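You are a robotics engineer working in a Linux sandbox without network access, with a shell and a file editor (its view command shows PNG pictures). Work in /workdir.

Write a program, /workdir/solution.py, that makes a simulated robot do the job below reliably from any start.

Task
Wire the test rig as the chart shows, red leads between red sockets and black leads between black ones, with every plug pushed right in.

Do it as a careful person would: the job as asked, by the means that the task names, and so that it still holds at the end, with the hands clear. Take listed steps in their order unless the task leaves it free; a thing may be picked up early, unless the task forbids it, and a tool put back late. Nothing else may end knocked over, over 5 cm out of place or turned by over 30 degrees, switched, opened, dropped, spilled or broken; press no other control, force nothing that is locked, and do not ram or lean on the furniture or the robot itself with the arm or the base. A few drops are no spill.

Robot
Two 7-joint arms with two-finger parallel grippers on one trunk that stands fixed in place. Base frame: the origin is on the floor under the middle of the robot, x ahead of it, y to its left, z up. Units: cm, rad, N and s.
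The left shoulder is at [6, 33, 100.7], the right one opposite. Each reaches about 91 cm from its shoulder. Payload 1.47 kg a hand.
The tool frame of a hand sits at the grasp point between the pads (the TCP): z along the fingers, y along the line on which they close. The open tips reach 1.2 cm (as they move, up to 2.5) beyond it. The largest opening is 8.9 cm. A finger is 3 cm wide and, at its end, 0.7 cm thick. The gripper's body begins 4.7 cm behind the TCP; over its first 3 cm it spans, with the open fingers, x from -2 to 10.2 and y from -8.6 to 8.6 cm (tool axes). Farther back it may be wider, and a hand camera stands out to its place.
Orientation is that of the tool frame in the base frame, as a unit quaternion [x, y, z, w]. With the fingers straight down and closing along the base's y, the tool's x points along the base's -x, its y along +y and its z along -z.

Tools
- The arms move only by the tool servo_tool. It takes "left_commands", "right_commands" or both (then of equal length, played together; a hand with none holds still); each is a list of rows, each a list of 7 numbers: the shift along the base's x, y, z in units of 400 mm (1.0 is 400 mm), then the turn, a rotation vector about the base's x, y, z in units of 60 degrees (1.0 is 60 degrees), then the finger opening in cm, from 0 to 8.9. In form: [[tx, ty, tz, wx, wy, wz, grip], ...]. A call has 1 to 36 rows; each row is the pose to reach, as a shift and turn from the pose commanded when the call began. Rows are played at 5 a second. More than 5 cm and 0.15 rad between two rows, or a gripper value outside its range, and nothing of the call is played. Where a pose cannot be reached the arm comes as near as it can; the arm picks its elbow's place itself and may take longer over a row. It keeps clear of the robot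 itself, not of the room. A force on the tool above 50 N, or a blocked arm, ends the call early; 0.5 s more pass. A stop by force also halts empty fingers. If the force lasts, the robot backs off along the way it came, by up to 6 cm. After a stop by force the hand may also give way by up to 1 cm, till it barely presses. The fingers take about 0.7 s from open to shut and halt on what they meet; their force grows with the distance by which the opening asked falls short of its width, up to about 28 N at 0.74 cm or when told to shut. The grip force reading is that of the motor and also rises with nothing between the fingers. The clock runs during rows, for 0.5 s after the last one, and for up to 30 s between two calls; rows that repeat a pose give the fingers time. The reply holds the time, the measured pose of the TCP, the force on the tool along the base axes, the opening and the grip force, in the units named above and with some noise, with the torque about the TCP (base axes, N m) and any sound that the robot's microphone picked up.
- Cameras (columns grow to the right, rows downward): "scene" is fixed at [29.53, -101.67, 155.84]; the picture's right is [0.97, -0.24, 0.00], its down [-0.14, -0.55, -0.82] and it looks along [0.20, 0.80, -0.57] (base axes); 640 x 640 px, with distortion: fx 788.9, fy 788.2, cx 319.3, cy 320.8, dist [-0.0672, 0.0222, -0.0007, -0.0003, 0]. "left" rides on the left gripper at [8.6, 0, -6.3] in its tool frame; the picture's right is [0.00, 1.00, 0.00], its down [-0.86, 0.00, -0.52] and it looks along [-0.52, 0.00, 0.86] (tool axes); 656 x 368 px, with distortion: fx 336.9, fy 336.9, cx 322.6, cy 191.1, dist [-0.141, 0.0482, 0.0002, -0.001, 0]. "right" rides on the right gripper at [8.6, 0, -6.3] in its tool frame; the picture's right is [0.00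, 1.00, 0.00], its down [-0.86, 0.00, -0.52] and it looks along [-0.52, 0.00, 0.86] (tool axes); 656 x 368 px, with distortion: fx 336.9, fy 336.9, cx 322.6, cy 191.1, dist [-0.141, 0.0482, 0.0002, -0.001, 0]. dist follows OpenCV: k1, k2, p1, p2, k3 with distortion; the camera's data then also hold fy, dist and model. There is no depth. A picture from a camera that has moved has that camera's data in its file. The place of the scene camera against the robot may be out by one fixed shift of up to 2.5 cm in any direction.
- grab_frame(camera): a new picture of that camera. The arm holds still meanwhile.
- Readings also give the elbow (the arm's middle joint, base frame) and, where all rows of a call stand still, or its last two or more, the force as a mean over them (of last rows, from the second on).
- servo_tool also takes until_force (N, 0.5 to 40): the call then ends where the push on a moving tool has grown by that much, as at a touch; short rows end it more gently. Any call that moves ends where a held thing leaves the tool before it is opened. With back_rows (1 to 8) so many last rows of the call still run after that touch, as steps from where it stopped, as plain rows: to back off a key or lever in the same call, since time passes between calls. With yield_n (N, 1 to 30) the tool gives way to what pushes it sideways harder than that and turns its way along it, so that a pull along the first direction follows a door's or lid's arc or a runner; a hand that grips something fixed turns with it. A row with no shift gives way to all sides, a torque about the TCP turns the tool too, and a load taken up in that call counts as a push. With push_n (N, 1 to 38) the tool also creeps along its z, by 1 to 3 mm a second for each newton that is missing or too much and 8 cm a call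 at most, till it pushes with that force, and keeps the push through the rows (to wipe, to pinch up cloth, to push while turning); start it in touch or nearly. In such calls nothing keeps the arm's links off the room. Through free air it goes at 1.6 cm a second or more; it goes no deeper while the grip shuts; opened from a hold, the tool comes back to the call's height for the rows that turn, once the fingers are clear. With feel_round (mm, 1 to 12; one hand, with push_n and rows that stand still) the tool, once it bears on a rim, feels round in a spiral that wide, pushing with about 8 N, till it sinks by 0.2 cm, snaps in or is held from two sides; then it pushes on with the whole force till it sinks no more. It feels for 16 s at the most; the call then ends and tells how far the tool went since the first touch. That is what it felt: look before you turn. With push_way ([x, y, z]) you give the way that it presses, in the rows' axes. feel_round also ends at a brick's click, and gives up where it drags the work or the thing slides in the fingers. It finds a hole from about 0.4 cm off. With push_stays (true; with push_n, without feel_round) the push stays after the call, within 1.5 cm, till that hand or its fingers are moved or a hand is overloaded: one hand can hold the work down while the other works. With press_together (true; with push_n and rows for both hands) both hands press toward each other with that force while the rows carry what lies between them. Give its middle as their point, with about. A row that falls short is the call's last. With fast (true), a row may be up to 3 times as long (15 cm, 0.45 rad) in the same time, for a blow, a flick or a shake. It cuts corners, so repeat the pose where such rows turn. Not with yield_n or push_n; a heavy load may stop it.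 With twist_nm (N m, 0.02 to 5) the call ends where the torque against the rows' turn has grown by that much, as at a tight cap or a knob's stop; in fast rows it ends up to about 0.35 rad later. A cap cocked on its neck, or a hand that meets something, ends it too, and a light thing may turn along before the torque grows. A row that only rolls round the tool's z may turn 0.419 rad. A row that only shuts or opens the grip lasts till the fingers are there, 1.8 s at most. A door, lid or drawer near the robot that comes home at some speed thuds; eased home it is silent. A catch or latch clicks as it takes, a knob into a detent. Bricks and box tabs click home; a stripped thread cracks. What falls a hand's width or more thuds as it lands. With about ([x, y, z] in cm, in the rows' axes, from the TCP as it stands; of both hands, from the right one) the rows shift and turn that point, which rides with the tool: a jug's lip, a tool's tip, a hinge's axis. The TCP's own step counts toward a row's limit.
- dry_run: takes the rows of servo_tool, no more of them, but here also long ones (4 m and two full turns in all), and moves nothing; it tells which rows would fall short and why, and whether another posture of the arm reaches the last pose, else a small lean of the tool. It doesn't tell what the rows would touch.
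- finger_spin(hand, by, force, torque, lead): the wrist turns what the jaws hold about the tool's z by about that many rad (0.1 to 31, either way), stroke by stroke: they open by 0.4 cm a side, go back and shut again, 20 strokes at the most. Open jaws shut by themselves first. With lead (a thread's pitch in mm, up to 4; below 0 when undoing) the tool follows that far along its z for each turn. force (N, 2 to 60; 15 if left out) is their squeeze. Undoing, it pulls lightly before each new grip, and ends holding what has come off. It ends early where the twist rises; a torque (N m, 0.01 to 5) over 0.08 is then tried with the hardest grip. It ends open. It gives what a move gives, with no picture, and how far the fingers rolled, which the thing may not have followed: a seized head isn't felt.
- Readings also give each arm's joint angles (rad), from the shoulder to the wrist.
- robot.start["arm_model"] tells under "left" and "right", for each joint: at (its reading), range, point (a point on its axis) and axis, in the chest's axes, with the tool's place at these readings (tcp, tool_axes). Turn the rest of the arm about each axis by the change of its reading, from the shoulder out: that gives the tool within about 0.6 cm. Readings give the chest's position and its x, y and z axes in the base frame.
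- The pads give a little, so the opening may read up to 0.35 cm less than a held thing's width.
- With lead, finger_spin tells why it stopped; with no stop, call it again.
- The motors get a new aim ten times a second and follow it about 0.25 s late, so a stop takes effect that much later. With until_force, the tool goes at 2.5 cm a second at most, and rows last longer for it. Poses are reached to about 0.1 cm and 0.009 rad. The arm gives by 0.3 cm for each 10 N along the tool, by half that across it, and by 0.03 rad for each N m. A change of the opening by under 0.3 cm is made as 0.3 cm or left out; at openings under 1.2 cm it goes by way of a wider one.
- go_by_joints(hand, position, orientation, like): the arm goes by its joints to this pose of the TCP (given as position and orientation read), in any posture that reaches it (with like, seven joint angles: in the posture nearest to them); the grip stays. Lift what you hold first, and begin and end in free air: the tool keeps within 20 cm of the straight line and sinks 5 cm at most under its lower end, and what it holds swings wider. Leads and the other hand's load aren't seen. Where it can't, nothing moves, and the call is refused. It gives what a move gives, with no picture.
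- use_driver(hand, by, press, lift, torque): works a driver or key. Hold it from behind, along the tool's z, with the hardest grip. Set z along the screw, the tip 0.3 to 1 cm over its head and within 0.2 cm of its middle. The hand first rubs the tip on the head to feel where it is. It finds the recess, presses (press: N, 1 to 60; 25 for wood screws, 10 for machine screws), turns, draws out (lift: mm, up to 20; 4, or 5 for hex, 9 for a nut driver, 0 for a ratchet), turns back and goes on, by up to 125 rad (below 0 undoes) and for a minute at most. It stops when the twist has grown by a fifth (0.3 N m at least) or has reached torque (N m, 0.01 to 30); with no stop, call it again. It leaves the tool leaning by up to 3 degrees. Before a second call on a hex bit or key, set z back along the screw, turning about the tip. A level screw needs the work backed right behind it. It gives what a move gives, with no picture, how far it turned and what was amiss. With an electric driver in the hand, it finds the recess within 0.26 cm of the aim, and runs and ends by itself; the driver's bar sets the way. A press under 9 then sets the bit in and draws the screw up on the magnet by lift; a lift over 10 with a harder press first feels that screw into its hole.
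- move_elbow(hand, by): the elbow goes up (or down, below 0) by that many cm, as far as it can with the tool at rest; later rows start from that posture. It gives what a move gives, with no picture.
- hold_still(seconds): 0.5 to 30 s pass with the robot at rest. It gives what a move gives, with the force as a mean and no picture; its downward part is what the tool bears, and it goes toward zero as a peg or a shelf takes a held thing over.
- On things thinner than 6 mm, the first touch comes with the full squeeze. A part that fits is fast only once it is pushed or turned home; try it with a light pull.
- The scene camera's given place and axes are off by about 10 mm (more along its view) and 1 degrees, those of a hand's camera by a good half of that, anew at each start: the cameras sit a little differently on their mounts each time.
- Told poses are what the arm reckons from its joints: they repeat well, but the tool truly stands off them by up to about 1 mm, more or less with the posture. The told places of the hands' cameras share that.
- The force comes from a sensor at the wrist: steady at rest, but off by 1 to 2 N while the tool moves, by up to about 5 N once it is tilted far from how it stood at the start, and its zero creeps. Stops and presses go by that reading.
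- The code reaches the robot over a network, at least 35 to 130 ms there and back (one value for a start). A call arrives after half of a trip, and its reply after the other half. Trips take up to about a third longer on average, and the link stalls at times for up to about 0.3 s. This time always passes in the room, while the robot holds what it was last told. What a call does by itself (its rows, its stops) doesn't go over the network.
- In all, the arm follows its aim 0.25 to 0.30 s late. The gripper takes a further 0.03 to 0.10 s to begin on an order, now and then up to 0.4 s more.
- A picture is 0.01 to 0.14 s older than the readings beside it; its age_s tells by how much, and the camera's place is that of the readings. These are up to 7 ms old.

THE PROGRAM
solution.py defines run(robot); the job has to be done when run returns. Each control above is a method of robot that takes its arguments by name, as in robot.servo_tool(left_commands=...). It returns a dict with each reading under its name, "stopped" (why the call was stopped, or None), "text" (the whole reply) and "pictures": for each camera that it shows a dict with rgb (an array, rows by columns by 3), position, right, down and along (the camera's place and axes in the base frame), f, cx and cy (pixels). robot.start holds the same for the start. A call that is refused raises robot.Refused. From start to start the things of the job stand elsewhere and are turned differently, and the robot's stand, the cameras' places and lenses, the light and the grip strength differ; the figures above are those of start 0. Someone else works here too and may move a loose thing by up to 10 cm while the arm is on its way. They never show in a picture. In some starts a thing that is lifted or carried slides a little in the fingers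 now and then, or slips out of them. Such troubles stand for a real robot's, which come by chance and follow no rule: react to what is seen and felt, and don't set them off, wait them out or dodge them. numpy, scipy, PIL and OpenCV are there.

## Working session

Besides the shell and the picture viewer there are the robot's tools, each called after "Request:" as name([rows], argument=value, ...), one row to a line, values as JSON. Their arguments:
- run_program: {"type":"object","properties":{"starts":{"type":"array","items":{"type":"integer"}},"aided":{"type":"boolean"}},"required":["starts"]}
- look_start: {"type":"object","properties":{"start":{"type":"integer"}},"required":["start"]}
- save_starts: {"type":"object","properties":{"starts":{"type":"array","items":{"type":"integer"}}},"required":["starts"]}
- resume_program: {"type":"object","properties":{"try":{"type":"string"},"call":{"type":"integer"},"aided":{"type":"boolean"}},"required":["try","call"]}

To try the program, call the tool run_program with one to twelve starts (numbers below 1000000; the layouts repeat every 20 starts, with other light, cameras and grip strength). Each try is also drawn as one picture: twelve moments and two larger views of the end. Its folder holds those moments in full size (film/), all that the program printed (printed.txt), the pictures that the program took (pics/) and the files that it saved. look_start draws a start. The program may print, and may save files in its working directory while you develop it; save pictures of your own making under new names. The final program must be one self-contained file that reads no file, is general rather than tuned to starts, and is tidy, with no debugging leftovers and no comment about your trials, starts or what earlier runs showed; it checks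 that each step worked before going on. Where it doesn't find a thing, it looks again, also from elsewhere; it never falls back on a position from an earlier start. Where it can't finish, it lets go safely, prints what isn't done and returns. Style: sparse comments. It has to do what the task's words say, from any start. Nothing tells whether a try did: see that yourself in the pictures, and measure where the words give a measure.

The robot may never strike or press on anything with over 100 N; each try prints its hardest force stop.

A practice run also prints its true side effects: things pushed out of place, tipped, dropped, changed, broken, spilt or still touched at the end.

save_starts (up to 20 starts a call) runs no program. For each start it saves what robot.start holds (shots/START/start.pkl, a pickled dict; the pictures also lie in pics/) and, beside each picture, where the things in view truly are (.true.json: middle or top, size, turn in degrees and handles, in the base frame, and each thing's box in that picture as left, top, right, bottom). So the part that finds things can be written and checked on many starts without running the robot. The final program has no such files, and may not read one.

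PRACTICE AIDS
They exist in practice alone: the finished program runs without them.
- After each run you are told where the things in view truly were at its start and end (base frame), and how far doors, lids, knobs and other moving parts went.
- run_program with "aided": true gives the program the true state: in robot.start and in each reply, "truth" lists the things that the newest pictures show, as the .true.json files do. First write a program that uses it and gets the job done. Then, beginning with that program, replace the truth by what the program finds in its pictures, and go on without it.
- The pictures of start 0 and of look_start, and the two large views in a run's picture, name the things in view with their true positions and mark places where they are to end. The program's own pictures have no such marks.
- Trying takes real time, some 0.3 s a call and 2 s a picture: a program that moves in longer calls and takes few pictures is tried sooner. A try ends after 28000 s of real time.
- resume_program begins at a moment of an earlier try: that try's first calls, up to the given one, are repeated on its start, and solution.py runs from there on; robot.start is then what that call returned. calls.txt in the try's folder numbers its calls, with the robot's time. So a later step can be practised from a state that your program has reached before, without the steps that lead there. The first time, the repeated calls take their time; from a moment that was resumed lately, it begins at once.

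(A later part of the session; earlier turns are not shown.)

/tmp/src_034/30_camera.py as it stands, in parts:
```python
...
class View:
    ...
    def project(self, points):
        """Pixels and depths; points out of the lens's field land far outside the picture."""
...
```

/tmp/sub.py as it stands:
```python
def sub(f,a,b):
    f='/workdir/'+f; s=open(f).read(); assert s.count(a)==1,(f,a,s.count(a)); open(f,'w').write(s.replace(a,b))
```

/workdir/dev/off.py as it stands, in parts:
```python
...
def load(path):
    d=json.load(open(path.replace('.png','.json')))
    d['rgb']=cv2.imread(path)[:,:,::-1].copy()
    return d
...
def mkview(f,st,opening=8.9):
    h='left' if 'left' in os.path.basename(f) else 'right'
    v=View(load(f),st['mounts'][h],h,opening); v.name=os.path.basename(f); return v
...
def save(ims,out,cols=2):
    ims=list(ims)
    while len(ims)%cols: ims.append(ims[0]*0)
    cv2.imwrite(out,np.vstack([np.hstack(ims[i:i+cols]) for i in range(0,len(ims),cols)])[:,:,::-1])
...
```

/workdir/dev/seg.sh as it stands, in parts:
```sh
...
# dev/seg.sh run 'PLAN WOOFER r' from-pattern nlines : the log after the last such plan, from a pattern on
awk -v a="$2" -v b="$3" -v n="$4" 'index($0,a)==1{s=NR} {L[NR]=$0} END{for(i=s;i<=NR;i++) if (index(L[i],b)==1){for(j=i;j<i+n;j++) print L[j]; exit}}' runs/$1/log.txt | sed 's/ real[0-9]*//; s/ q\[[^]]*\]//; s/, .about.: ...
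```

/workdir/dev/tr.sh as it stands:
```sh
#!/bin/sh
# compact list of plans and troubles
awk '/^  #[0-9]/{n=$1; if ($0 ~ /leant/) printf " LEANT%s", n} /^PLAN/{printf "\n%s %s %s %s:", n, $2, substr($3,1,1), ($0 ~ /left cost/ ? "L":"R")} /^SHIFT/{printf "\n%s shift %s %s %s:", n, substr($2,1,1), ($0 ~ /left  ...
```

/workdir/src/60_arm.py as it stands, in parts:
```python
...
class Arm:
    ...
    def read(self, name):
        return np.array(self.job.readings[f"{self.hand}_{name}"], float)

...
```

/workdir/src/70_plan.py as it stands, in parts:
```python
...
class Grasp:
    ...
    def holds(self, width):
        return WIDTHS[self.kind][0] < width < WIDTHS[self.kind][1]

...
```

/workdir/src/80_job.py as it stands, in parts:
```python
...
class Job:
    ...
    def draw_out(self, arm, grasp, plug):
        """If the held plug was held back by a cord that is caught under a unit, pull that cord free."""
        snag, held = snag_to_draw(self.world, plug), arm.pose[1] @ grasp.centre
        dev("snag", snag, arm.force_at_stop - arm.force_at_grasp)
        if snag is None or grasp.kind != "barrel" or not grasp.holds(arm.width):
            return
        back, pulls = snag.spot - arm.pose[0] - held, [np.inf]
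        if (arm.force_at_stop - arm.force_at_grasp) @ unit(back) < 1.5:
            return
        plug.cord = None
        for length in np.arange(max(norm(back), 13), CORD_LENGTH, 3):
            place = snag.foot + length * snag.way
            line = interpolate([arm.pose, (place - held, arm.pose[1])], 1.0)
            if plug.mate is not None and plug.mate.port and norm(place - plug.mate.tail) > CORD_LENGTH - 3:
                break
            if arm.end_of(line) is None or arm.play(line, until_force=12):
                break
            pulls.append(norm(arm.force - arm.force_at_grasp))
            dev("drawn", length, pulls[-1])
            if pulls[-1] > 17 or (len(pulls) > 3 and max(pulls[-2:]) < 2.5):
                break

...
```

```bash
cd /workdir; export OMP_NUM_THREADS=1 OPENBLAS_NUM_THREADS=1; sh dev/tr.sh 027_start136 | cut -c1-110 | head -20; grep -n "PLAN WOOFER r" runs/027_start136/log.txt; python - <<'E'
import pickle
st=pickle.load(open('/workdir/runs/027_start136/state.pkl','rb')); print(st['sockets']['WOOFER','red'])
E
awk '/^PLAN WOOFER r/{f=1} f{print} /^SEEN/{if(f)exit}' runs/027_start136/log.txt | grep -E "HELD|PUSHED|FIRST|look|push_n" | cut -c1-200 | head -20
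```

```text
 s1
#21 TWEETER r R: 1.63! s2
#54 HIGH r R: 1.69! s3
#86 WOOFER b R: 1.76! s4
#119 LOW b R: 1.70! s5
#154 TWEETER b R: 1.71! s6
#192 shift b R ends: s7
#231 shift b R ends: s8
#271 shift b R ends: s9
#305 HIGH b R: 1.57! s10
#337 WOOFER r R: 1.56! s11
#370 shift r L ends: s12
#397 LOW r R: 1.61! s13
#433 IN r L: 1.58! s14
#473 OUT r L: 1.77! s15
#509 shift b L ends: s16
#537 IN b L: 1.70! s17
#571 shift b L cord: [#578 the fingers closed to 0.0 cm, which is not the width] s18
#589 shift b L cord: [#595 the fingers closed to 0.0 cm, which is not the width] s19
#606 shift b L cord: [#613 the fingers closed to 0.0 cm, which is not the width] s20
545:PLAN WOOFER r[52.4  17.44 74.82][-0.16  0.99  0.01]0.87 right cost 2.45 grasp 0.86 barrel retreat [-0.1  -0.03  0.99] axis [-0.98 -0.    0.18] centre [-0.5  -0.    2.43] open 3.0
[ 59.92784346 -10.72259794  81.88632219]
  #341 look right 384_right.png
  #343 look right 386_right.png
  #354 look right 397_right.png
HELD [ 0.11 -0.02  0.12] [-0.98 -0.    0.2 ] 0.02 [0.91 0.76 0.67] [0. 0. 0.] 0.0
FIRST [ 0.04 -0.   -0.5 ]
  #356 servo right n8 {'push_n': 22, 'feel_round': 5, 'about': [2.179372848152857, -1.0745929710780027, -3.0919236715929053]} t785.5 real1468 p[57.51, -6.72, 84.21] F[1.7, 1.1, 0.8] w1.24 q[ 0.48  0.6
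PUSHED 1.56 True
  #364 look left 408_left.png
  #366 look left 410_left.png
  #368 look left 412_left.png
  #370 look left 414_left.png
```

```bash
cd /workdir; export OMP_NUM_THREADS=1 OPENBLAS_NUM_THREADS=1; cat > /tmp/st.py <<'E'
import glob,re,collections
rows=[]
for f in sorted(glob.glob('/workdir/runs/02[3-7]_start*/log.txt')+glob.glob('/workdir/runs/03[45]_start*/log.txt')):
    n=0;pic=None
    for l in open(f):
        if l.startswith('PLAN'): n=0; port=l.split()[1]+l.split()[2][0]
        if ' look ' in l: pic=l.split()[-1]
        if l.startswith('HELD'): plain=float(l.split()[-1]); hp=pic
        if l.startswith('PUSHED'):
            rows.append((f.split('/')[-2],port,n,plain,float(l.split()[1]),l.split()[2]=='True',hp)); n+=1
print(len(rows))
c=collections.Counter((r[2]==0,r[3]>=0.75,r[5]) for r in rows); print(sorted(c.items()))
import pickle; pickle.dump(rows,open('/tmp/rows.pkl','wb'))
for r in rows:
    if r[2]==0 and (r[3]<0.75 or not r[5]): print(r)
E
python /tmp/st.py
```

```text
419
[((False, False, False), 34), ((False, False, True), 20), ((False, True, False), 11), ((False, True, True), 22), ((True, False, False), 23), ((True, False, True), 112), ((True, True, False), 13), ((True, True, True), 184)]
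('025_start103', 'TWEETERr', 0, 0.0, 1.83, True, '048_right.png')
('025_start103', 'HIGHr', 0, 0.0, 1.82, True, '120_right.png')
('025_start103', 'TWEETERb', 0, 0.0, 1.8, True, '157_right.png')
('025_start103', 'HIGHb', 0, 0.0, 1.72, True, '195_right.png')
('025_start103', 'WOOFERr', 0, 0.0, 1.89, True, '233_right.png')
('025_start103', 'OUTb', 0, 0.19, 0.15, False, '566_left.png')
('025_start103', 'OUTb', 0, 0.91, 0.12, False, '773_left.png')
('025_start104', 'TWEETERr', 0, 1.21, 1.58, False, '050_right.png')
('025_start104', 'WOOFERr', 0, 0.33, 1.73, False, '246_right.png')
('025_start104', 'INr', 0, 0.0, 1.73, True, '518_left.png')
('025_start104', 'OUTr', 0, 0.0, 1.61, True, '714_left.png')
('025_start104', 'OUTb', 0, 0.0, 1.68, True, '997_left.png')
('026_start101', 'HIGHr', 0, 0.0, 2.09, True, '089_right.png')
('026_start101', 'TWEETERb', 0, 0.0, 1.97, True, '128_right.png')
('026_start101', 'HIGHb', 0, 0.0, 2.05, True, '165_right.png')
('026_start101', 'WOOFERr', 0, 0.0, 1.73, False, '201_right.png')
('026_start101', 'LOWr', 0, 0.0, 2.0, True, '272_right.png')
('026_start101', 'LOWb', 0, 0.0, 2.12, True, '346_right.png')
('026_start101', 'OUTr', 0, 1.08, 1.39, False, '535_left.png')
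('026_start101', 'OUTr', 0, 1.0, 1.9, False, '606_left.png')
('026_start101', 'OUTb', 0, 0.67, 1.33, False, '771_left.png')
('026_start102', 'INb', 0, 0.44, 1.66, True, '510_left.png')
('026_start105', 'HIGHb', 0, 0.41, 1.65, True, '315_right.png')
('026_start105', 'OUTb', 0, 0.26, 1.64, True, '660_right.png')
('026_start107', 'HIGHr', 0, 0.0, 1.7, True, '094_right.png')
('026_start107', 'HIGHb', 0, 0.0, 1.61, True, '241_right.png')
('026_start107', 'TWEETERb', 0, 0.0, 1.53, True, '314_right.png')
('026_start107', 'LOWr', 0, 0.0, 1.72, True, '546_right.png')
('026_start107', 'INb', 0, 0.54, 1.45, False, '754_right.png')
('026_start108', 'HIGHr', 0, 0.0, 1.83, True, '089_right.png')
('026_start108', 'WOOFERb', 0, 0.0, 1.68, True, '183_right.png')
('026_start108', 'LOWb', 0, 0.0, 1.79, True, '224_right.png')
('026_start108', 'WOOFERr', 0, 0.0, 1.68, True, '259_right.png')
('026_start108', 'LOWr', 0, 0.0, 1.29, False, '297_right.png')
('026_start109', 'TWEETERr', 0, 0.0, 1.61, True, '050_left.png')
('026_start109', 'HIGHr', 0, 0.0, 1.74, True, '090_right.png')
('026_start109', 'WOOFERb', 0, 0.0, 1.58, True, '132_left.png')
('026_start109', 'LOWb', 0, 0.0, 1.68, True, '168_left.png')
('026_start109', 'HIGHb', 0, 0.0, 1.79, True, '207_left.png')
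('026_start109', 'TWEETERb', 0, 0.0, 1.12, False, '363_right.png')
('026_start109', 'INr', 0, 0.0, 1.81, True, '433_right.png')
('026_start109', 'OUTr', 0, 0.0, 0.02, False, '471_right.png')
('026_start109', 'LOWr', 0, 0.0, 1.72, True, '567_right.png')
('026_start109', 'INb', 0, 0.0, 1.63, True, '641_right.png')
('026_start109', 'OUTb', 0, 0.0, 1.6, True, '674_right.png')
('026_start113', 'WOOFERr', 0, 0.0, 1.78, False, '135_right.png')
('026_start113', 'LOWr', 0, 0.0, 1.84, True, '209_right.png')
('026_start113', 'WOOFERb', 0, 0.27, 1.18, False, '247_left.png')
('026_start113', 'LOWb', 0, 0.0, 1.85, True, '348_right.png')
('026_start113', 'HIGHb', 0, 0.0, 1.84, True, '382_right.png')
('026_start113', 'INr', 0, 0.7, 2.01, True, '497_left.png')
('026_start113', 'INb', 0, 0.0, 1.78, True, '614_right.png')
('026_start113', 'OUTb', 0, 0.0, 1.88, True, '653_right.png')
('026_start114', 'TWEETERb', 0, 0.54, 1.81, True, '195_right.png')
('026_start114', 'WOOFERb', 0, 0.87, 1.65, False, '306_left.png')
('026_start114', 'OUTr', 0, 0.59, 1.95, True, '429_left.png')
('026_start114', 'OUTb', 0, 0.66, 1.7, True, '535_left.png')
('026_start115', 'TWEETERr', 0, 0.0, 1.63, True, '048_right.png')
('026_start115', 'HIGHr', 0, 0.0, 1.66, True, '088_right.png')
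('026_start115', 'HIGHb', 0, 0.0, 1.71, True, '127_right.png')
('026_start115', 'WOOFERb', 0, 0.0, 1.26, False, '365_right.png')
('026_start115', 'LOWb', 0, 0.0, 1.58, True, '433_right.png')
('026_start115', 'LOWr', 0, 0.0, 1.64, True, '469_right.png')
('026_start115', 'WOOFERr', 0, 0.0, -0.17, False, '502_right.png')
('026_start115', 'WOOFERr', 0, 0.3, 0.01, False, '677_right.png')
('026_start115', 'WOOFERr', 0, 0.0, 0.18, False, '852_right.png')
('026_start115', 'WOOFERr', 0, 0.0, -0.12, False, '984_right.png')
('026_start115', 'WOOFERr', 0, 0.0, 1.62, True, '984_right.png')
('026_start115', 'INr', 0, 0.0, 1.67, True, '984_right.png')
('026_start115', 'WOOFERr', 0, 0.35, 1.97, True, '984_right.png')
('026_start117', 'WOOFERr', 0, 0.35, 1.48, False, '235_right.png')
('026_start117', 'OUTb', 0, 0.45, 0.88, False, '654_left.png')
('026_start118', 'HIGHr', 0, 0.0, 1.83, True, '094_right.png')
('026_start118', 'LOWr', 0, 0.0, 1.85, True, '173_right.png')
('026_start118', 'LOWb', 0, 0.0, 1.76, True, '249_right.png')
('026_start118', 'HIGHb', 0, 0.0, 1.82, True, '323_right.png')
('026_start118', 'INb', 0, 0.0, 1.77, True, '468_right.png')
('026_start119', 'LOWr', 0, 1.25, 1.19, False, '169_right.png')
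('026_start119', 'TWEETERb', 0, 0.7, 1.99, True, '280_right.png')
('026_start119', 'OUTb', 0, 0.57, 1.99, True, '569_right.png')
('027_start101', 'HIGHr', 0, 0.0, 2.0, True, '090_right.png')
('027_start101', 'HIGHb', 0, 0.0, 1.91, True, '127_right.png')
('027_start101', 'TWEETERb', 0, 0.0, 1.73, True, '162_right.png')
('027_start101', 'WOOFERr', 0, 0.0, 1.62, False, '198_right.png')
('027_start101', 'LOWr', 0, 0.0, 1.91, True, '268_right.png')
('027_start101', 'WOOFERb', 0, 1.23, 1.46, False, '307_left.png')
('027_start101', 'LOWb', 0, 0.0, 1.98, True, '398_right.png')
('027_start108', 'HIGHr', 0, 0.0, 1.88, True, '090_right.png')
('027_start108', 'TWEETERb', 0, 0.0, 1.9, True, '163_right.png')
('027_start108', 'HIGHb', 0, 0.0, 1.77, True, '197_right.png')
('027_start108', 'WOOFERb', 0, 0.0, 1.86, True, '234_right.png')
('027_start108', 'LOWb', 0, 0.0, 1.89, True, '274_right.png')
('027_start108', 'WOOFERr', 0, 0.0, 1.87, True, '308_right.png')
('027_start108', 'LOWr', 0, 0.0, 1.92, True, '343_right.png')
('027_start108', 'OUTb', 0, 0.0, 1.75, True, '586_right.png')
('027_start114', 'HIGHb', 0, 0.95, 1.52, False, '270_right.png')
('027_start114', 'WOOFERb', 0, 0.24, 0.25, False, '336_left.png')
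('027_start115', 'TWEETERr', 0, 0.0, 1.63, True, '048_right.png')
('027_start115', 'HIGHr', 0, 0.0, 1.64, True, '088_right.png')
('027_start115', 'WOOFERb', 0, 0.0, 1.62, True, '127_right.png')
('027_start115', 'LOWb', 0, 0.0, 1.68, True, '162_right.png')
('027_start115', 'TWEETERb', 0, 0.0, 1.66, True, '202_right.png')
('027_start115', 'HIGHb', 0, 0.0, 1.65, True, '270_right.png')
('027_start115', 'WOOFERr', 0, 0.0, 1.56, True, '335_right.png')
('027_start115', 'LOWr', 0, 0.0, 1.75, True, '369_right.png')
('027_start115', 'INr', 0, 0.0, 1.32, False, '405_right.png')
('027_start115', 'OUTr', 0, 0.93, 1.04, False, '477_left.png')
('027_start115', 'INb', 0, 0.0, 1.69, True, '613_right.png')
('027_start115', 'OUTb', 0, 0.0, 1.45, True, '650_right.png')
('027_start120', 'HIGHr', 0, 0.63, 1.58, True, '093_right.png')
('027_start120', 'TWEETERb', 0, 0.59, 1.49, True, '132_right.png')
('027_start120', 'HIGHb', 0, 0.65, 1.54, True, '201_right.png')
('027_start120', 'INb', 0, 0.39, 1.68, True, '452_right.png')
('027_start120', 'OUTb', 0, 0.66, 1.55, True, '504_left.png')
('027_start120', 'LOWr', 0, 0.67, 1.62, True, '629_right.png')
('027_start123', 'TWEETERb', 0, 0.0, 1.81, True, '048_right.png')
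('027_start123', 'HIGHb', 0, 0.0, 1.8, True, '089_right.png')
('027_start123', 'TWEETERr', 0, 0.0, 1.88, True, '126_right.png')
('027_start123', 'HIGHr', 0, 0.0, 1.87, True, '163_right.png')
('027_start123', 'WOOFERr', 0, 0.0, 1.93, True, '200_right.png')
('027_start123', 'OUTr', 0, 0.59, 1.82, True, '420_left.png')
('027_start123', 'OUTb', 0, 0.49, 1.75, True, '527_left.png')
('027_start124', 'HIGHr', 0, 0.0, 1.69, True, '088_right.png')
('027_start124', 'WOOFERb', 0, 0.77, 1.27, False, '125_right.png')
('027_start124', 'HIGHb', 0, 0.43, 1.86, True, '236_right.png')
('027_start124', 'OUTr', 0, 0.7, 1.95, True, '380_left.png')
('027_start124', 'LOWr', 0, 0.0, 1.7, True, '460_right.png')
('027_start124', 'INb', 0, 0.6, 1.76, False, '501_left.png')
('027_start126', 'WOOFERb', 0, 0.38, 1.4, False, '127_right.png')
('027_start131', 'WOOFERr', 0, 0.0, 1.36, False, '203_left.png')
('027_start131', 'WOOFERb', 0, 0.0, 1.87, True, '314_left.png')
('027_start131', 'LOWb', 0, 0.95, 1.44, False, '351_right.png')
('027_start131', 'INr', 0, 0.0, 1.97, True, '413_left.png')
('027_start131', 'OUTr', 0, 0.0, 1.99, True, '484_left.png')
('027_start131', 'OUTb', 0, 0.0, 2.0, True, '551_left.png')
('027_start131', 'INb', 0, 0.0, 1.75, True, '611_left.png')
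('027_start132', 'OUTb', 0, 0.37, 1.58, True, '622_right.png')
('027_start136', 'TWEETERr', 0, 0.0, 1.63, True, '049_right.png')
('027_start136', 'HIGHr', 0, 0.0, 1.69, True, '088_right.png')
('027_start136', 'WOOFERb', 0, 0.0, 1.76, True, '127_right.png')
('027_start136', 'LOWb', 0, 0.0, 1.7, True, '166_right.png')
('027_start136', 'TWEETERb', 0, 0.0, 1.71, True, '206_right.png')
('027_start136', 'HIGHb', 0, 0.0, 1.57, True, '362_right.png')
('027_start136', 'WOOFERr', 0, 0.0, 1.56, True, '397_right.png')
('027_start136', 'LOWr', 0, 0.0, 1.61, True, '464_right.png')
('034_start36', 'INb', 0, 1.09, 1.13, False, '281_left.png')
('034_start56', 'INb', 0, 0.98, 1.88, False, '153_right.png')
('035_start56', 'INb', 0, 0.0, 1.68, True, '148_left.png')
```

```bash
cd /workdir; export OMP_NUM_THREADS=1 OPENBLAS_NUM_THREADS=1; cat src/30_camera.py | sed -n 1,60p; cat > /tmp/h.py <<'E'
exec(open('/workdir/dev/off.py').read())
ims=[]
for run,pic,key in [('027_start136','397_right',('WOOFER','red')),('027_start123','048_right',('TWEETER','black')),('027_start131','413_left',('IN','red')),('027_start120','093_right',('HIGH','red'))]:
    st=pickle.load(open(f'runs/{run}/state.pkl','rb')); v=mkview(f'runs/{run}/pics/{pic}.png',st)
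    d=json.load(open(f'runs/{run}/pics/{pic}.json'))
    uv=v.project(st['sockets'][key])[0]; print(run,uv,d['f'],d['cx'],d['cy'],v.mount)
    im=v.rgb.copy(); cv2.circle(im,tuple(uv.astype(int)),9,(0,255,0),1); ims.append(im)
save(ims,'v/a.png',2)
E
python /tmp/h.py
```

```text
# ---------------------------------------------------------------- pictures

class View:
    """One picture. `mount` is the camera's correction (shift, turn), shared by all its pictures."""

    def __init__(self, picture, mount, hand, opening):
        self.rgb = np.ascontiguousarray(picture["rgb"])
        self.told_p = np.array(picture["position"], float)
        self.told_R = frame(np.array(picture["along"], float), np.array(picture["right"], float))
        self.focal = np.array([picture["f"], picture.get("fy", picture["f"])], float)
        self.centre = np.array([picture["cx"], picture["cy"]], float)
        self.dist = np.array(picture.get("dist", np.zeros(5)), float)
        self.mount, self.hand = mount, hand
        self.place(mount)
        self.free = 1 - self.finger_mask(opening).astype(np.float32)

    def finger_mask(self, opening):
        mask = np.zeros(self.rgb.shape[:2], np.uint8)
        tip = FINGER_TIP - 1.3 * (opening / WIDE) ** 3
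        sections = ((tip + 0.15, 0.8), (tip - 0.6, 1.4), (tip - 5, 1.9))
        for side in (-1, 1):
            corners = np.array([[x, side * (opening / 2 + y), z] for x in (-1.65, 0, 1.65)
                                for z, thick in sections for y in (-0.15, thick)])
            uv = self.project((corners - CAMERA_PLACE) @ CAMERA_AXES @ self.told_R.T + self.told_p)[0]
            cv2.fillConvexPoly(mask, cv2.convexHull(uv[uv[:, 0] > -900].astype(np.int32)), 1)
        return mask

    def place(self, mount):
        self.p = self.told_p + self.told_R @ mount[:3]
        self.R = self.told_R @ turn(mount[3:])

    def project(self, points):
        """Pixels and depths; points out of the lens's field land far outside the picture."""
        c = (points - self.p) @ self.R
        depth = np.maximum(c[..., 2], 1e-3)
        x, y = c[..., 0] / depth, c[..., 1] / depth
        r2 = x * x + y * y
        k1, k2, p1, p2, k3 = self.dist
        gain = 1 + r2 * (k1 + r2 * (k2 + r2 * k3))
        uv = np.stack([x * gain + 2 * p1 * x * y + p2 * (r2 + 2 * x * x),
                       y * gain + p1 * (r2 + 2 * y * y) + 2 * p2 * x * y], -1) * self.focal + self.centre
        return np.where((r2 < 2.5)[..., None], uv, -999.0), depth

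    def rays(self, uv):
        K = np.array([[self.focal[0], 0, self.centre[0]], [0, self.focal[1], self.centre[1]], [0, 0, 1]])
        xy = cv2.undistortPointsIter(np.asarray(uv, float).reshape(-1, 1, 2), K, self.dist, None, None,
                                     (cv2.TERM_CRITERIA_COUNT, 20, 0)).reshape(-1, 2)
        return unit(np.c_[xy, np.ones(len(xy))] @ self.R.T)

    def at_height(self, uv, z):
        rays = self.rays(uv)
        return self.p + rays * ((z - self.p[2]) / rays[:, 2:])

    def inside(self, uv, border=2):
        h, w = self.rgb.shape[:2]
        return (uv > border).all(-1) & (uv[..., 0] < w - 1 - border) & (uv[..., 1] < h - 1 - border)

    def sample(self, image, points):
        return lookup(image, self.project(points)[0])

027_start136 [364.72 338.39] 336.9 322.6 191.1 [ 0.26 -0.69  0.83 -0.01 -0.    0.  ]
027_start123 [326.84 367.78] 336.9 322.6 191.1 [-0.52 -0.59  0.23  0.    0.01 -0.01]
027_start131 [326.17 362.06] 336.9 322.6 191.1 [-0.23 -0.71 -0.73  0.    0.01  0.01]
027_start120 [345.44 347.35] 336.9 322.6 191.1 [-1.02  0.14  0.46 -0.01 -0.    0.01]
```

View /workdir/v/a.png

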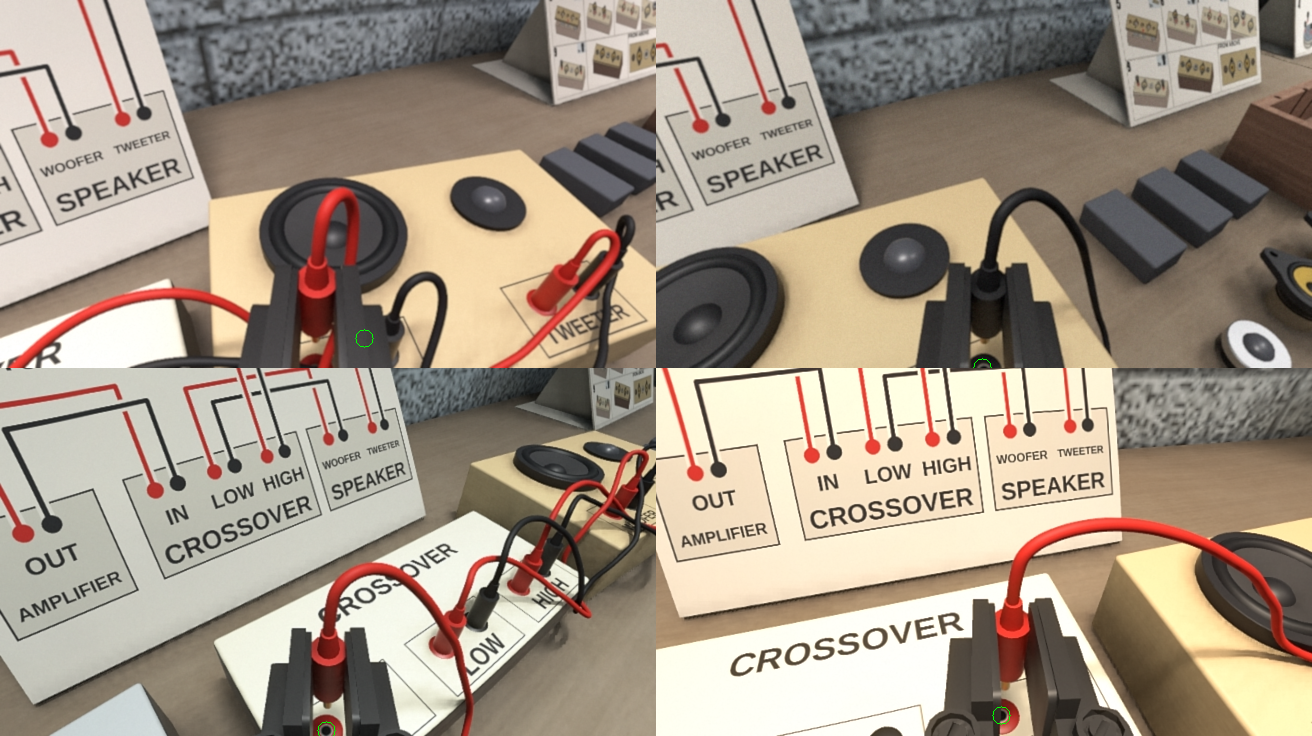

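```bash
cd /workdir; grep -nE "^(TRACK|SEEN|The )" runs/027_start136/log.txt | cut -c1-100 | awk '/TRACK|The/{print prev; print} {prev=$0}' | head -40; sed -n 60,100p src/50_world.py; sed -n 100,180p src/50_world.py
```

```text
25:SEEN 1 views 10 bench 74.08
80:TRACK OUT 0.23 0.00 [  0.15 -11.7    0.  ] 0.102 
83:SEEN 2 views 4 bench 74.08
136:TRACK OUT 0.19 0.00 [  0.45 -11.7    0.  ] 0.084 
254:SEEN 5 views 4 bench 74.08
313:TRACK OUT 0.23 0.00 [  1.05 -11.55   0.  ] 0.030 
314:SEEN 6 views 4 bench 74.08
369:TRACK OUT 0.16 0.00 [ 12.   -10.05   0.  ] 0.198 
369:TRACK OUT 0.16 0.00 [ 12.   -10.05   0.  ] 0.198 
370:TRACK WOOFER 0.78 0.62 [-0.3  0.3  0. ] -0.024 MOVED
371:SEEN 7 views 4 bench 74.08
427:TRACK WOOFER 0.71 0.45 [-0.3   0.45  0.  ] -0.036 MOVED
429:SEEN 8 views 4 bench 74.08
478:TRACK WOOFER 0.70 -0.01 [-2.1   1.95  0.  ] -0.162 MOVED
1005:SEEN 22 views 4 bench 74.08
1057:TRACK OUT 0.88 0.68 [-0.3  0.3  0. ] -0.024 MOVED
1059:SEEN 23 views 4 bench 74.08
1122:TRACK OUT 0.88 -0.01 [-3.75  2.1   0.  ] -0.258 MOVED
1516:SEEN 34 views 4 bench 74.08
1529:TRACK OUT 0.11 0.01 [12.  -4.2  0. ] 0.228 

        angle = max(np.arange(-0.54, 0.55, 0.03), key=lambda a: match(a).max())
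        angle = max(angle + np.arange(-0.024, 0.025, 0.006), key=lambda a: match(a).max())
        scores, here = match(angle), match(0)[m - 1:m + 2, m - 1:m + 2].max()
        shift = np.r_[np.array(np.unravel_index(scores.argmax(), scores.shape)) - m, 0] * self.CELL
        dev("track", self, scores.max(), here, shift, angle)
        slight = norm(shift) < 1.5 and abs(angle) < 0.1
        if scores.max() < max(0.44, here + (0.1 if slight else 0.25)):
            return False
        self.put(self.middle + turn((self.yaw + angle) * UP) @ shift, self.yaw + angle)
        return True


class World:
    def __init__(self):
        self.bench, self.wall, self.row = NOMINAL_BENCH, 200.0, 55.0
        self.chart_x, self.front = 200.0, 0.0
        self.units, self.sockets, self.filled = [], {}, set()
        self.arches = np.zeros((0, 3))

    def set_rig(self, sockets, views):
        self.units = [Unit(*shape, sockets) for shape in UNITS]
        for box in self.units:
            box.learn(views)
            self.sockets.update(box.sockets())
        self.bench = float(np.mean([box.middle[2] + box.low[2] for box in self.units]))
        self.row = self.units[1].middle[0]
        self.chart_x, self.front = self.row + 12, self.row - 21

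    def track(self, views, units):
        """Follow those of the units that have moved; True if there are any."""
        moved = [box for box in units if box.track(views)]
        for box in moved:
            self.sockets.update(box.sockets())
        return bool(moved)

    def unit_of(self, key):
        return next(box for box in self.units if key in box.local)

    def socket_under(self, plug):
        """The place of the socket that a plug stands in, if any."""
        """The place of the socket that a plug stands in, if any."""
        for place in self.sockets.values():
            if plug.axis[2] < -0.9 and norm((plug.centre - place)[:2]) < 0.7 and 0.8 < plug.centre[2] - place[2] < 3.0:
                return place
        return None

    @property
    def plugged(self):
        return [self.sockets[key] for key in sorted(self.filled)]

    def rig_distance(self, points):
        d = np.full(points.shape[:-1], 99.0)
        for box in self.units:
            d = np.minimum(d, box.distance(points))
        return d

    def bench_distance(self, points):
        return np.maximum(points[..., 2] - self.bench, self.row - 27 - points[..., 0])

    def upright_distance(self, points):
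        """To the wall, the chart, the robot's mast and the seated plugs."""
        x, y, z = points[..., 0], points[..., 1], points[..., 2]
        chart = np.maximum(0.9 * (self.chart_x - x) + 0.4 * (z - self.bench), z - self.bench - 32)
        d = np.minimum(np.minimum(self.wall - y, np.hypot(x + 9, y) - 4), chart)
        for place in self.plugged:
            d = np.minimum(d, segment_distance(points, place, place + 4 * UP) - BARREL_R)
        return d

    def cord_distance(self, points):
        """To the cords that stand up from the sockets."""
        rising = [place + z * UP for place in self.plugged for z in (4, 7)]
        if not rising:
            return np.full(points.shape[:-1], 20.0)
        return np.minimum(cKDTree(np.r_[self.arches, rising]).query(points, distance_upper_bound=20)[0], 20)

    def dark_sides(self, view):
        """The pixels that show the black sides of the amplifier and the crossover."""
        mask = np.zeros(view.rgb.shape[:2], np.uint8)
        steps = np.linspace(0, 1, 12)[:, None]
        for box in self.units[:2]:
            (x0, y0, z0), (x1, y1, _) = box.low, box.high
            rim = box.middle + np.array([[x0, y0, 0], [x0, y1, 0], [x1, y1, 0], [x1, y0, 0]]) @ box.axes.T
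            for a, b in zip(rim, np.roll(rim, -1, 0)):
                if np.dot(np.cross(UP, b - a), view.p - a) > -3:
                    top = a + steps * (b - a)
                    uv = view.project(np.array([top, top + z0 * UP]))[0]
                    for i in range(len(steps) - 1):
                        quad = np.r_[uv[0, i:i + 2], uv[1, i:i + 2][::-1]]
                        if quad.min() > -900:
                            cv2.fillPoly(mask, [quad.round().astype(np.int32)], 1)
        return mask

    def hidden(self, eye, points):
        """Whether a unit stands between the eye and each point."""
        out = np.zeros(points.shape[:-1], bool)
        for box in self.units:
            o, d = (eye - box.middle) @ box.axes, (points - eye) @ box.axes
            d = np.where(np.abs(d) < 1e-6, 1e-6, d)
            t0, t1 = (box.low - o) / d, (box.high - 0.25 - o) / d
            enter = np.minimum(t0, t1).max(-1)
            out |= (enter < np.maximum(t0, t1).min(-1)) & (enter > 0) & (enter < 1)
        return out


def find_wall(views, world):
    """Where the bench's wood gives way to the wall at its left end."""
    out = world.sockets["OUT", "red"]
    cell, start = 0.25, out[1] + 8
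    grid = level_grid(out[0] - 21, out[0] - 7, start, start + 24, world.bench, cell)
    edges = []
    for view in views:
        seen = view.sample(view.free, grid) > 0.99
        rgb = view.sample(view.rgb, grid).astype(float) + 8
        warmth = np.ma.median(np.ma.array(np.log(rgb[..., 0] / rgb[..., 2]), mask=~seen), 0).filled(0)
        steps = [(np.median(warmth[i - 10:i]) - np.median(warmth[i:i + 10]) + warmth[i - 1] - warmth[i + 1])
                 * (seen[:, i - 10:i + 10].mean(0).min() > 0.4) for i in range(10, len(warmth) - 10)]
        if max(steps) > 0.15:
            edges.append(start + cell * (10 + int(np.argmax(steps))))
    return float(np.median(edges)) if edges else None
```

```bash
cd /workdir; python - <<'E'
s=open('src/50_world.py').read()
l='        """The place of the socket that a plug stands in, if any."""\n'
assert s.count(l)==2
open('src/50_world.py','w').write(s.replace(l+l,l))
E
sed -n 314,480p runs/027_start136/log.txt | grep -vE " look |go_by|dry|CROSS|^      [0-9]  r" | cut -c1-150 | sed 's/ real[0-9]*//; s/q\[.*\]//' | head -90
```

```text
SEEN 6 views 4 bench 74.08
      0 TWEETER b[ 59.98 -27.58  83.29][-0. -0. -1.]0.87 mate 1 6.9 cord 51 gap 1.4 
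      1  b[ 52.06 -12.37  74.71][-0.25  0.97  0.02]0.90 mate 0 6.9 cord 51 gap 4.5 
      2  b[48.81 46.76 74.62][-0.38  0.93  0.01]0.87 mate 3 2.9 cord 55 gap 8.1 
      3  b[52.7  48.28 74.7 ][-0.38  0.92  0.02]0.82 mate 2 2.9 cord 55 gap 4.3 
   option 0.00 HIGH b[ 52.06 -12.37  74.71][-0.25  0.97  0.02]0.90 None
SHIFT b[ 52.06 -12.37  74.71][-0.25  0.97  0.02]0.90 right cost 0.76 grasp 0.70 ends retreat [ 0.01 -0.02  1.  ] axis [0. 1. 0.] centre [-0.   -0.    
  #193 servo right n1  t451.1 p[39.3, -4.37, 100.62] F[1.1, 0.3, -0.9] w4.24    
  #197 servo right n3 {'until_force': 4} t459.2 p[52.07, -12.51, 80.93] F[0.7, 0.1, -1.1] w4.24   
NEAR b[ 52.06 -12.37  74.71][-0.25  0.97  0.02]0.90 -> b[ 52.09 -12.35  74.82][-0.23  0.97  0.03]0.81
  #199 servo right n9 {'until_force': 3} t462.7 p[52.15, -12.31, 77.24] F[0.7, -0.1, -0.3] w4.24  
TOUCH True [-0.31  0.45  1.  ]
  #200 servo right n1  t463.5 p[52.16, -12.31, 77.32] F[0.9, 0.0, -1.0] w4.24    
  #201 servo right n1  t464.5 p[52.2, -12.37, 77.41] F[1.6, -1.3, 1.4] w2.8    
LAY [ 48.75 -12.39  78.41]
  #203 servo right n1 {'until_force': 6} t466.0 p[52.15, -12.4, 78.78] F[1.5, -1.4, -1.4] w2.8    
  #204 servo right n3 {'until_force': 6} t467.8 p[50.32, -12.82, 78.7] F[2.0, -2.4, -1.1] w2.8   s
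  #205 servo right n4 {'until_force': 6} t469.3 p[52.07, -12.32, 78.84] F[1.4, -0.1, -0.7] w2.8   
  #206 servo right n3 {'until_force': 6} t471.6 p[52.25, -12.89, 82.03] F[1.6, -2.3, -2.0] w2.8  
  #207 servo right n4 {'until_force': 6} t473.0 p[52.14, -12.47, 80.23] F[1.5, -1.8, -1.1] w2.8  
LAY [ 48.75 -12.48  78.41]
  #209 servo right n6 {'until_force': 6} t475.3 p[52.29, -12.96, 82.58] F[1.9, -2.5, -2.1] w2.8  
  #210 servo right n4 {'until_force': 6} t476.7 p[52.12, -12.45, 80.74] F[1.4, -2.1, -1.3] w2.8  
  #211 servo right n6 {'until_force': 6} t478.6 p[52.27, -12.99, 82.87] F[1.6, -2.1, -2.1] w2.8  
  #212 servo right n4 {'until_force': 6} t480.0 p[52.1, -12.47, 81.26] F[1.8, -2.6, -1.0] w2.8   
LAY [ 48.75 -12.48  78.41]
  #214 servo right n6 {'until_force': 6} t482.2 p[52.21, -12.99, 83.45] F[1.9, -2.2, -2.2] w2.8  
  #215 servo right n4 {'until_force': 6} t483.8 p[52.09, -12.49, 81.68] F[0.8, -0.3, -1.2] w2.8  
  #216 servo right n19 {'until_force': 3} t488.3 p[52.07, -12.49, 77.44] F[0.8, 0.5, 0.2] w2.8   
  #217 servo right n1  t489.3 p[52.06, -12.49, 77.44] F[0.9, 0.2, -0.4] w4.2    
  #218 servo right n2 {'until_force': 5} t491.9 p[52.09, -12.53, 82.42] F[0.8, 0.4, -0.9] w4.2   
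  #219 servo right n1 {'until_force': 5.0} t492.7 p[52.08, -12.53, 82.41] F[0.8, 0.3, -0.9] w4.2 
  #220 servo right n8 {'until_force': 5.0} t497.6 p[52.08, -12.49, 93.32] F[1.0, 0.8, -1.0] w4.2 
  #221 servo right n1  t498.8 p[52.06, -12.49, 93.26] F[0.5, 0.4, -0.7] w8.88    
  #226 servo right n4  t505.4 p[51.33, -8.0, 102.17] F[1.1, 0.9, 0.1] w8.88    
  #228 servo right n5  t507.2 p[51.3, -24.78, 102.15] F[1.4, 0.6, -0.3] w8.88    
  #230 servo right n7  t509.5 p[40.53, -21.73, 101.16] F[1.4, 0.6, -0.4] w8.88    
TRACK OUT 0.16 0.00 [ 12.   -10.05   0.  ] 0.198 
TRACK WOOFER 0.78 0.62 [-0.3  0.3  0. ] -0.024 MOVED
SEEN 7 views 4 bench 74.08
      0 TWEETER b[ 59.48 -27.28  83.29][-0. -0. -1.]0.87 mate 1 7.4 cord 50 gap 1.4 
      1  b[ 51.58 -12.    74.68][-0.13  0.99  0.01]0.88 mate 0 7.4 cord 50 gap 4.8 
      2  b[48.81 46.76 74.62][-0.38  0.93  0.01]0.87 mate 3 3.1 cord 55 gap 8.1 
      3  b[52.7  48.28 74.7 ][-0.38  0.92  0.02]0.82 mate 2 3.1 cord 55 gap 4.3 
   option 0.00 HIGH b[ 51.58 -12.    74.68][-0.13  0.99  0.01]0.88 None
SHIFT b[ 51.58 -12.    74.68][-0.13  0.99  0.01]0.88 right cost 0.76 grasp 0.70 ends retreat [-0.   -0.01  1.  ] axis [ 0.  1. -0.] centre [0.   0.   
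  #232 servo right n1  t519.9 p[40.54, -21.72, 101.13] F[1.0, 0.5, -0.7] w4.24    
  #237 servo right n3 {'until_force': 4} t528.4 p[51.5, -12.04, 80.88] F[1.1, 0.8, -0.9] w4.24   
NEAR b[ 51.58 -12.    74.68][-0.13  0.99  0.01]0.88 -> b[ 51.53 -11.94  74.9 ][-0.09  1.   -0.03]0.79
  #239 servo right n9 {'until_force': 3} t532.0 p[51.7, -11.95, 77.23] F[0.8, 0.5, -0.2] w4.24   
TOUCH True [-0.32  0.45  1.  ]
  #240 servo right n1  t532.8 p[51.72, -11.92, 77.32] F[1.1, 0.5, -0.9] w4.24    
  #241 servo right n1  t534.0 p[51.73, -11.95, 77.42] F[1.6, 0.0, 1.5] w2.8    
LAY [43.26 -0.02 78.42]
  #243 servo right n2 {'until_force': 6} t535.6 p[51.67, -11.97, 78.77] F[0.9, 0.1, -1.4] w2.8   
  #244 servo right n10 {'until_force': 6} t536.9 p[51.54, -11.85, 78.67] F[1.2, -2.3, -1.5] w2.8 
  #245 servo right n1 {'until_force': 6} t537.7 p[51.67, -11.9, 78.86] F[1.2, -1.9, -1.3] w2.8   
  #246 servo right n3 {'until_force': 6} t540.0 p[51.82, -12.44, 82.0] F[2.1, -3.1, -2.0] w2.8   
  #247 servo right n4 {'until_force': 6} t541.4 p[51.73, -12.04, 80.28] F[2.0, -2.8, -1.7] w2.8  
LAY [43.26 -0.02 78.42]
  #249 servo right n6 {'until_force': 6} t543.8 p[51.88, -12.53, 82.78] F[1.4, -2.5, -2.4] w2.8  
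  #250 servo right n4 {'until_force': 6} t545.2 p[51.76, -12.1, 81.16] F[1.0, -0.8, -1.3] w2.8   
  #251 servo right n5 {'until_force': 6} t546.9 p[51.85, -12.62, 83.03] F[1.9, -2.1, -2.5] w2.8  
  #252 servo right n4 {'until_force': 6} t548.3 p[51.78, -12.01, 81.14] F[1.5, -2.4, -1.6] w2.8  
LAY [43.26 -0.02 78.42]
  #254 servo right n6 {'until_force': 6} t550.6 p[51.83, -12.42, 83.52] F[1.3, -1.4, -2.1] w2.8  
  #255 servo right n4 {'until_force': 6} t552.1 p[51.74, -12.04, 81.58] F[0.8, 0.6, -0.7] w2.8   
  #256 servo right n19 {'until_force': 3} t556.5 p[51.73, -12.04, 77.47] F[1.0, 0.1, -0.3] w2.8  
  #257 servo right n1  t557.5 p[51.73, -12.03, 77.47] F[0.8, 0.3, -0.4] w4.2    
  #258 servo right n2 {'until_force': 5} t560.0 p[51.74, -12.1, 82.48] F[0.6, 0.3, -1.0] w4.2    
  #259 servo right n1 {'until_force': 5.0} t560.9 p[51.74, -12.09, 82.45] F[0.9, 0.4, -0.9] w4.2 
  #260 servo right n8 {'until_force': 5.0} t565.8 p[51.73, -12.05, 93.34] F[0.7, 0.3, -0.7] w4.16 q[ 0.83  0.82 -0.84  1.17 -2.56 -1.39 -0.03
  #261 servo right n1  t567.0 p[51.74, -12.05, 93.35] F[0.6, 0.2, -0.9] w8.88    
  #266 servo right n5  t574.0 p[51.37, -12.83, 102.18] F[1.1, 0.5, -0.9] w8.88    
  #268 servo right n5  t575.8 p[51.39, 3.78, 102.25] F[1.4, -0.2, -0.6] w8.88    
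  #270 servo right n4  t577.5 p[39.18, 3.78, 100.58] F[1.3, 1.0, -0.9] w8.88    
TRACK WOOFER 0.71 0.45 [-0.3   0.45  0.  ] -0.036 MOVED
ARCH red HIGH [('TWEETER', 0.34)] OK
SEEN 8 views 4 bench 74.08
      0 TWEETER b[ 58.9  -26.8   83.29][-0. -0. -1.]0.87 mate 1 5.1 cord 50 gap 1.4 
      1  b[ 51.34 -11.34  74.65][-0.1   0.99  0.02]0.91 mate 0 5.1 cord 50 gap 5.0 
      2  b[48.81 46.76 74.62][-0.38  0.93  0.01]0.87 mate 3 3.1 cord 55 gap 8.1 
      3  b[52.7  48.28 74.7 ][-0.38  0.92  0.02]0.82 mate 2 3.1 cord 55 gap 4.3 
   option 0.00 HIGH b[ 51.34 -11.34  74.65][-0.1   0.99  0.02]0.91 None
SHIFT b[ 51.34 -11.34  74.65][-0.1   0.99  0.02]0.91 right cost 0.76 grasp 0.70 ends retreat [ 0.   -0.02  1.  ] axis [0. 1. 0.] centre [0.   0.   2.8
  #272 servo right n1  t591.3 p[39.25, 3.75, 100.57] F[1.2, 0.7, -0.9] w4.2    
  #277 servo right n3 {'until_force': 4} t599.9 p[51.38, -11.53, 80.95] F[0.6, 0.8, -1.0] w4.2   
NEAR b[ 51.34 -11.34  74.65][-0.1   0.99  0.02]0.91 -> b[ 51.33 -11.28  74.81][-0.07  1.   -0.01]0.80
  #279 servo right n9 {'until_force': 3} t603.4 p[51.38, -11.22, 77.23] F[0.7, 0.6, -0.2] w4.2   
TOUCH True [-0.32  0.45  1.  ]Traceback (most recent call last):
  File "<stdin>", line 3, in <module>
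AssertionError
```

```bash
cd /workdir; python - <<'E'
exec(open('/tmp/sub.py').read())
sub('src/80_job.py','''if snag is None or grasp.kind != "barrel" or not grasp.holds(arm.width):''','''if snag is None or grasp.kind == "cord" or not grasp.holds(arm.width):''')
E
sh dev/build.sh; rm -rf /tmp/src_036; cp -r src /tmp/src_036
```

```text
built
```

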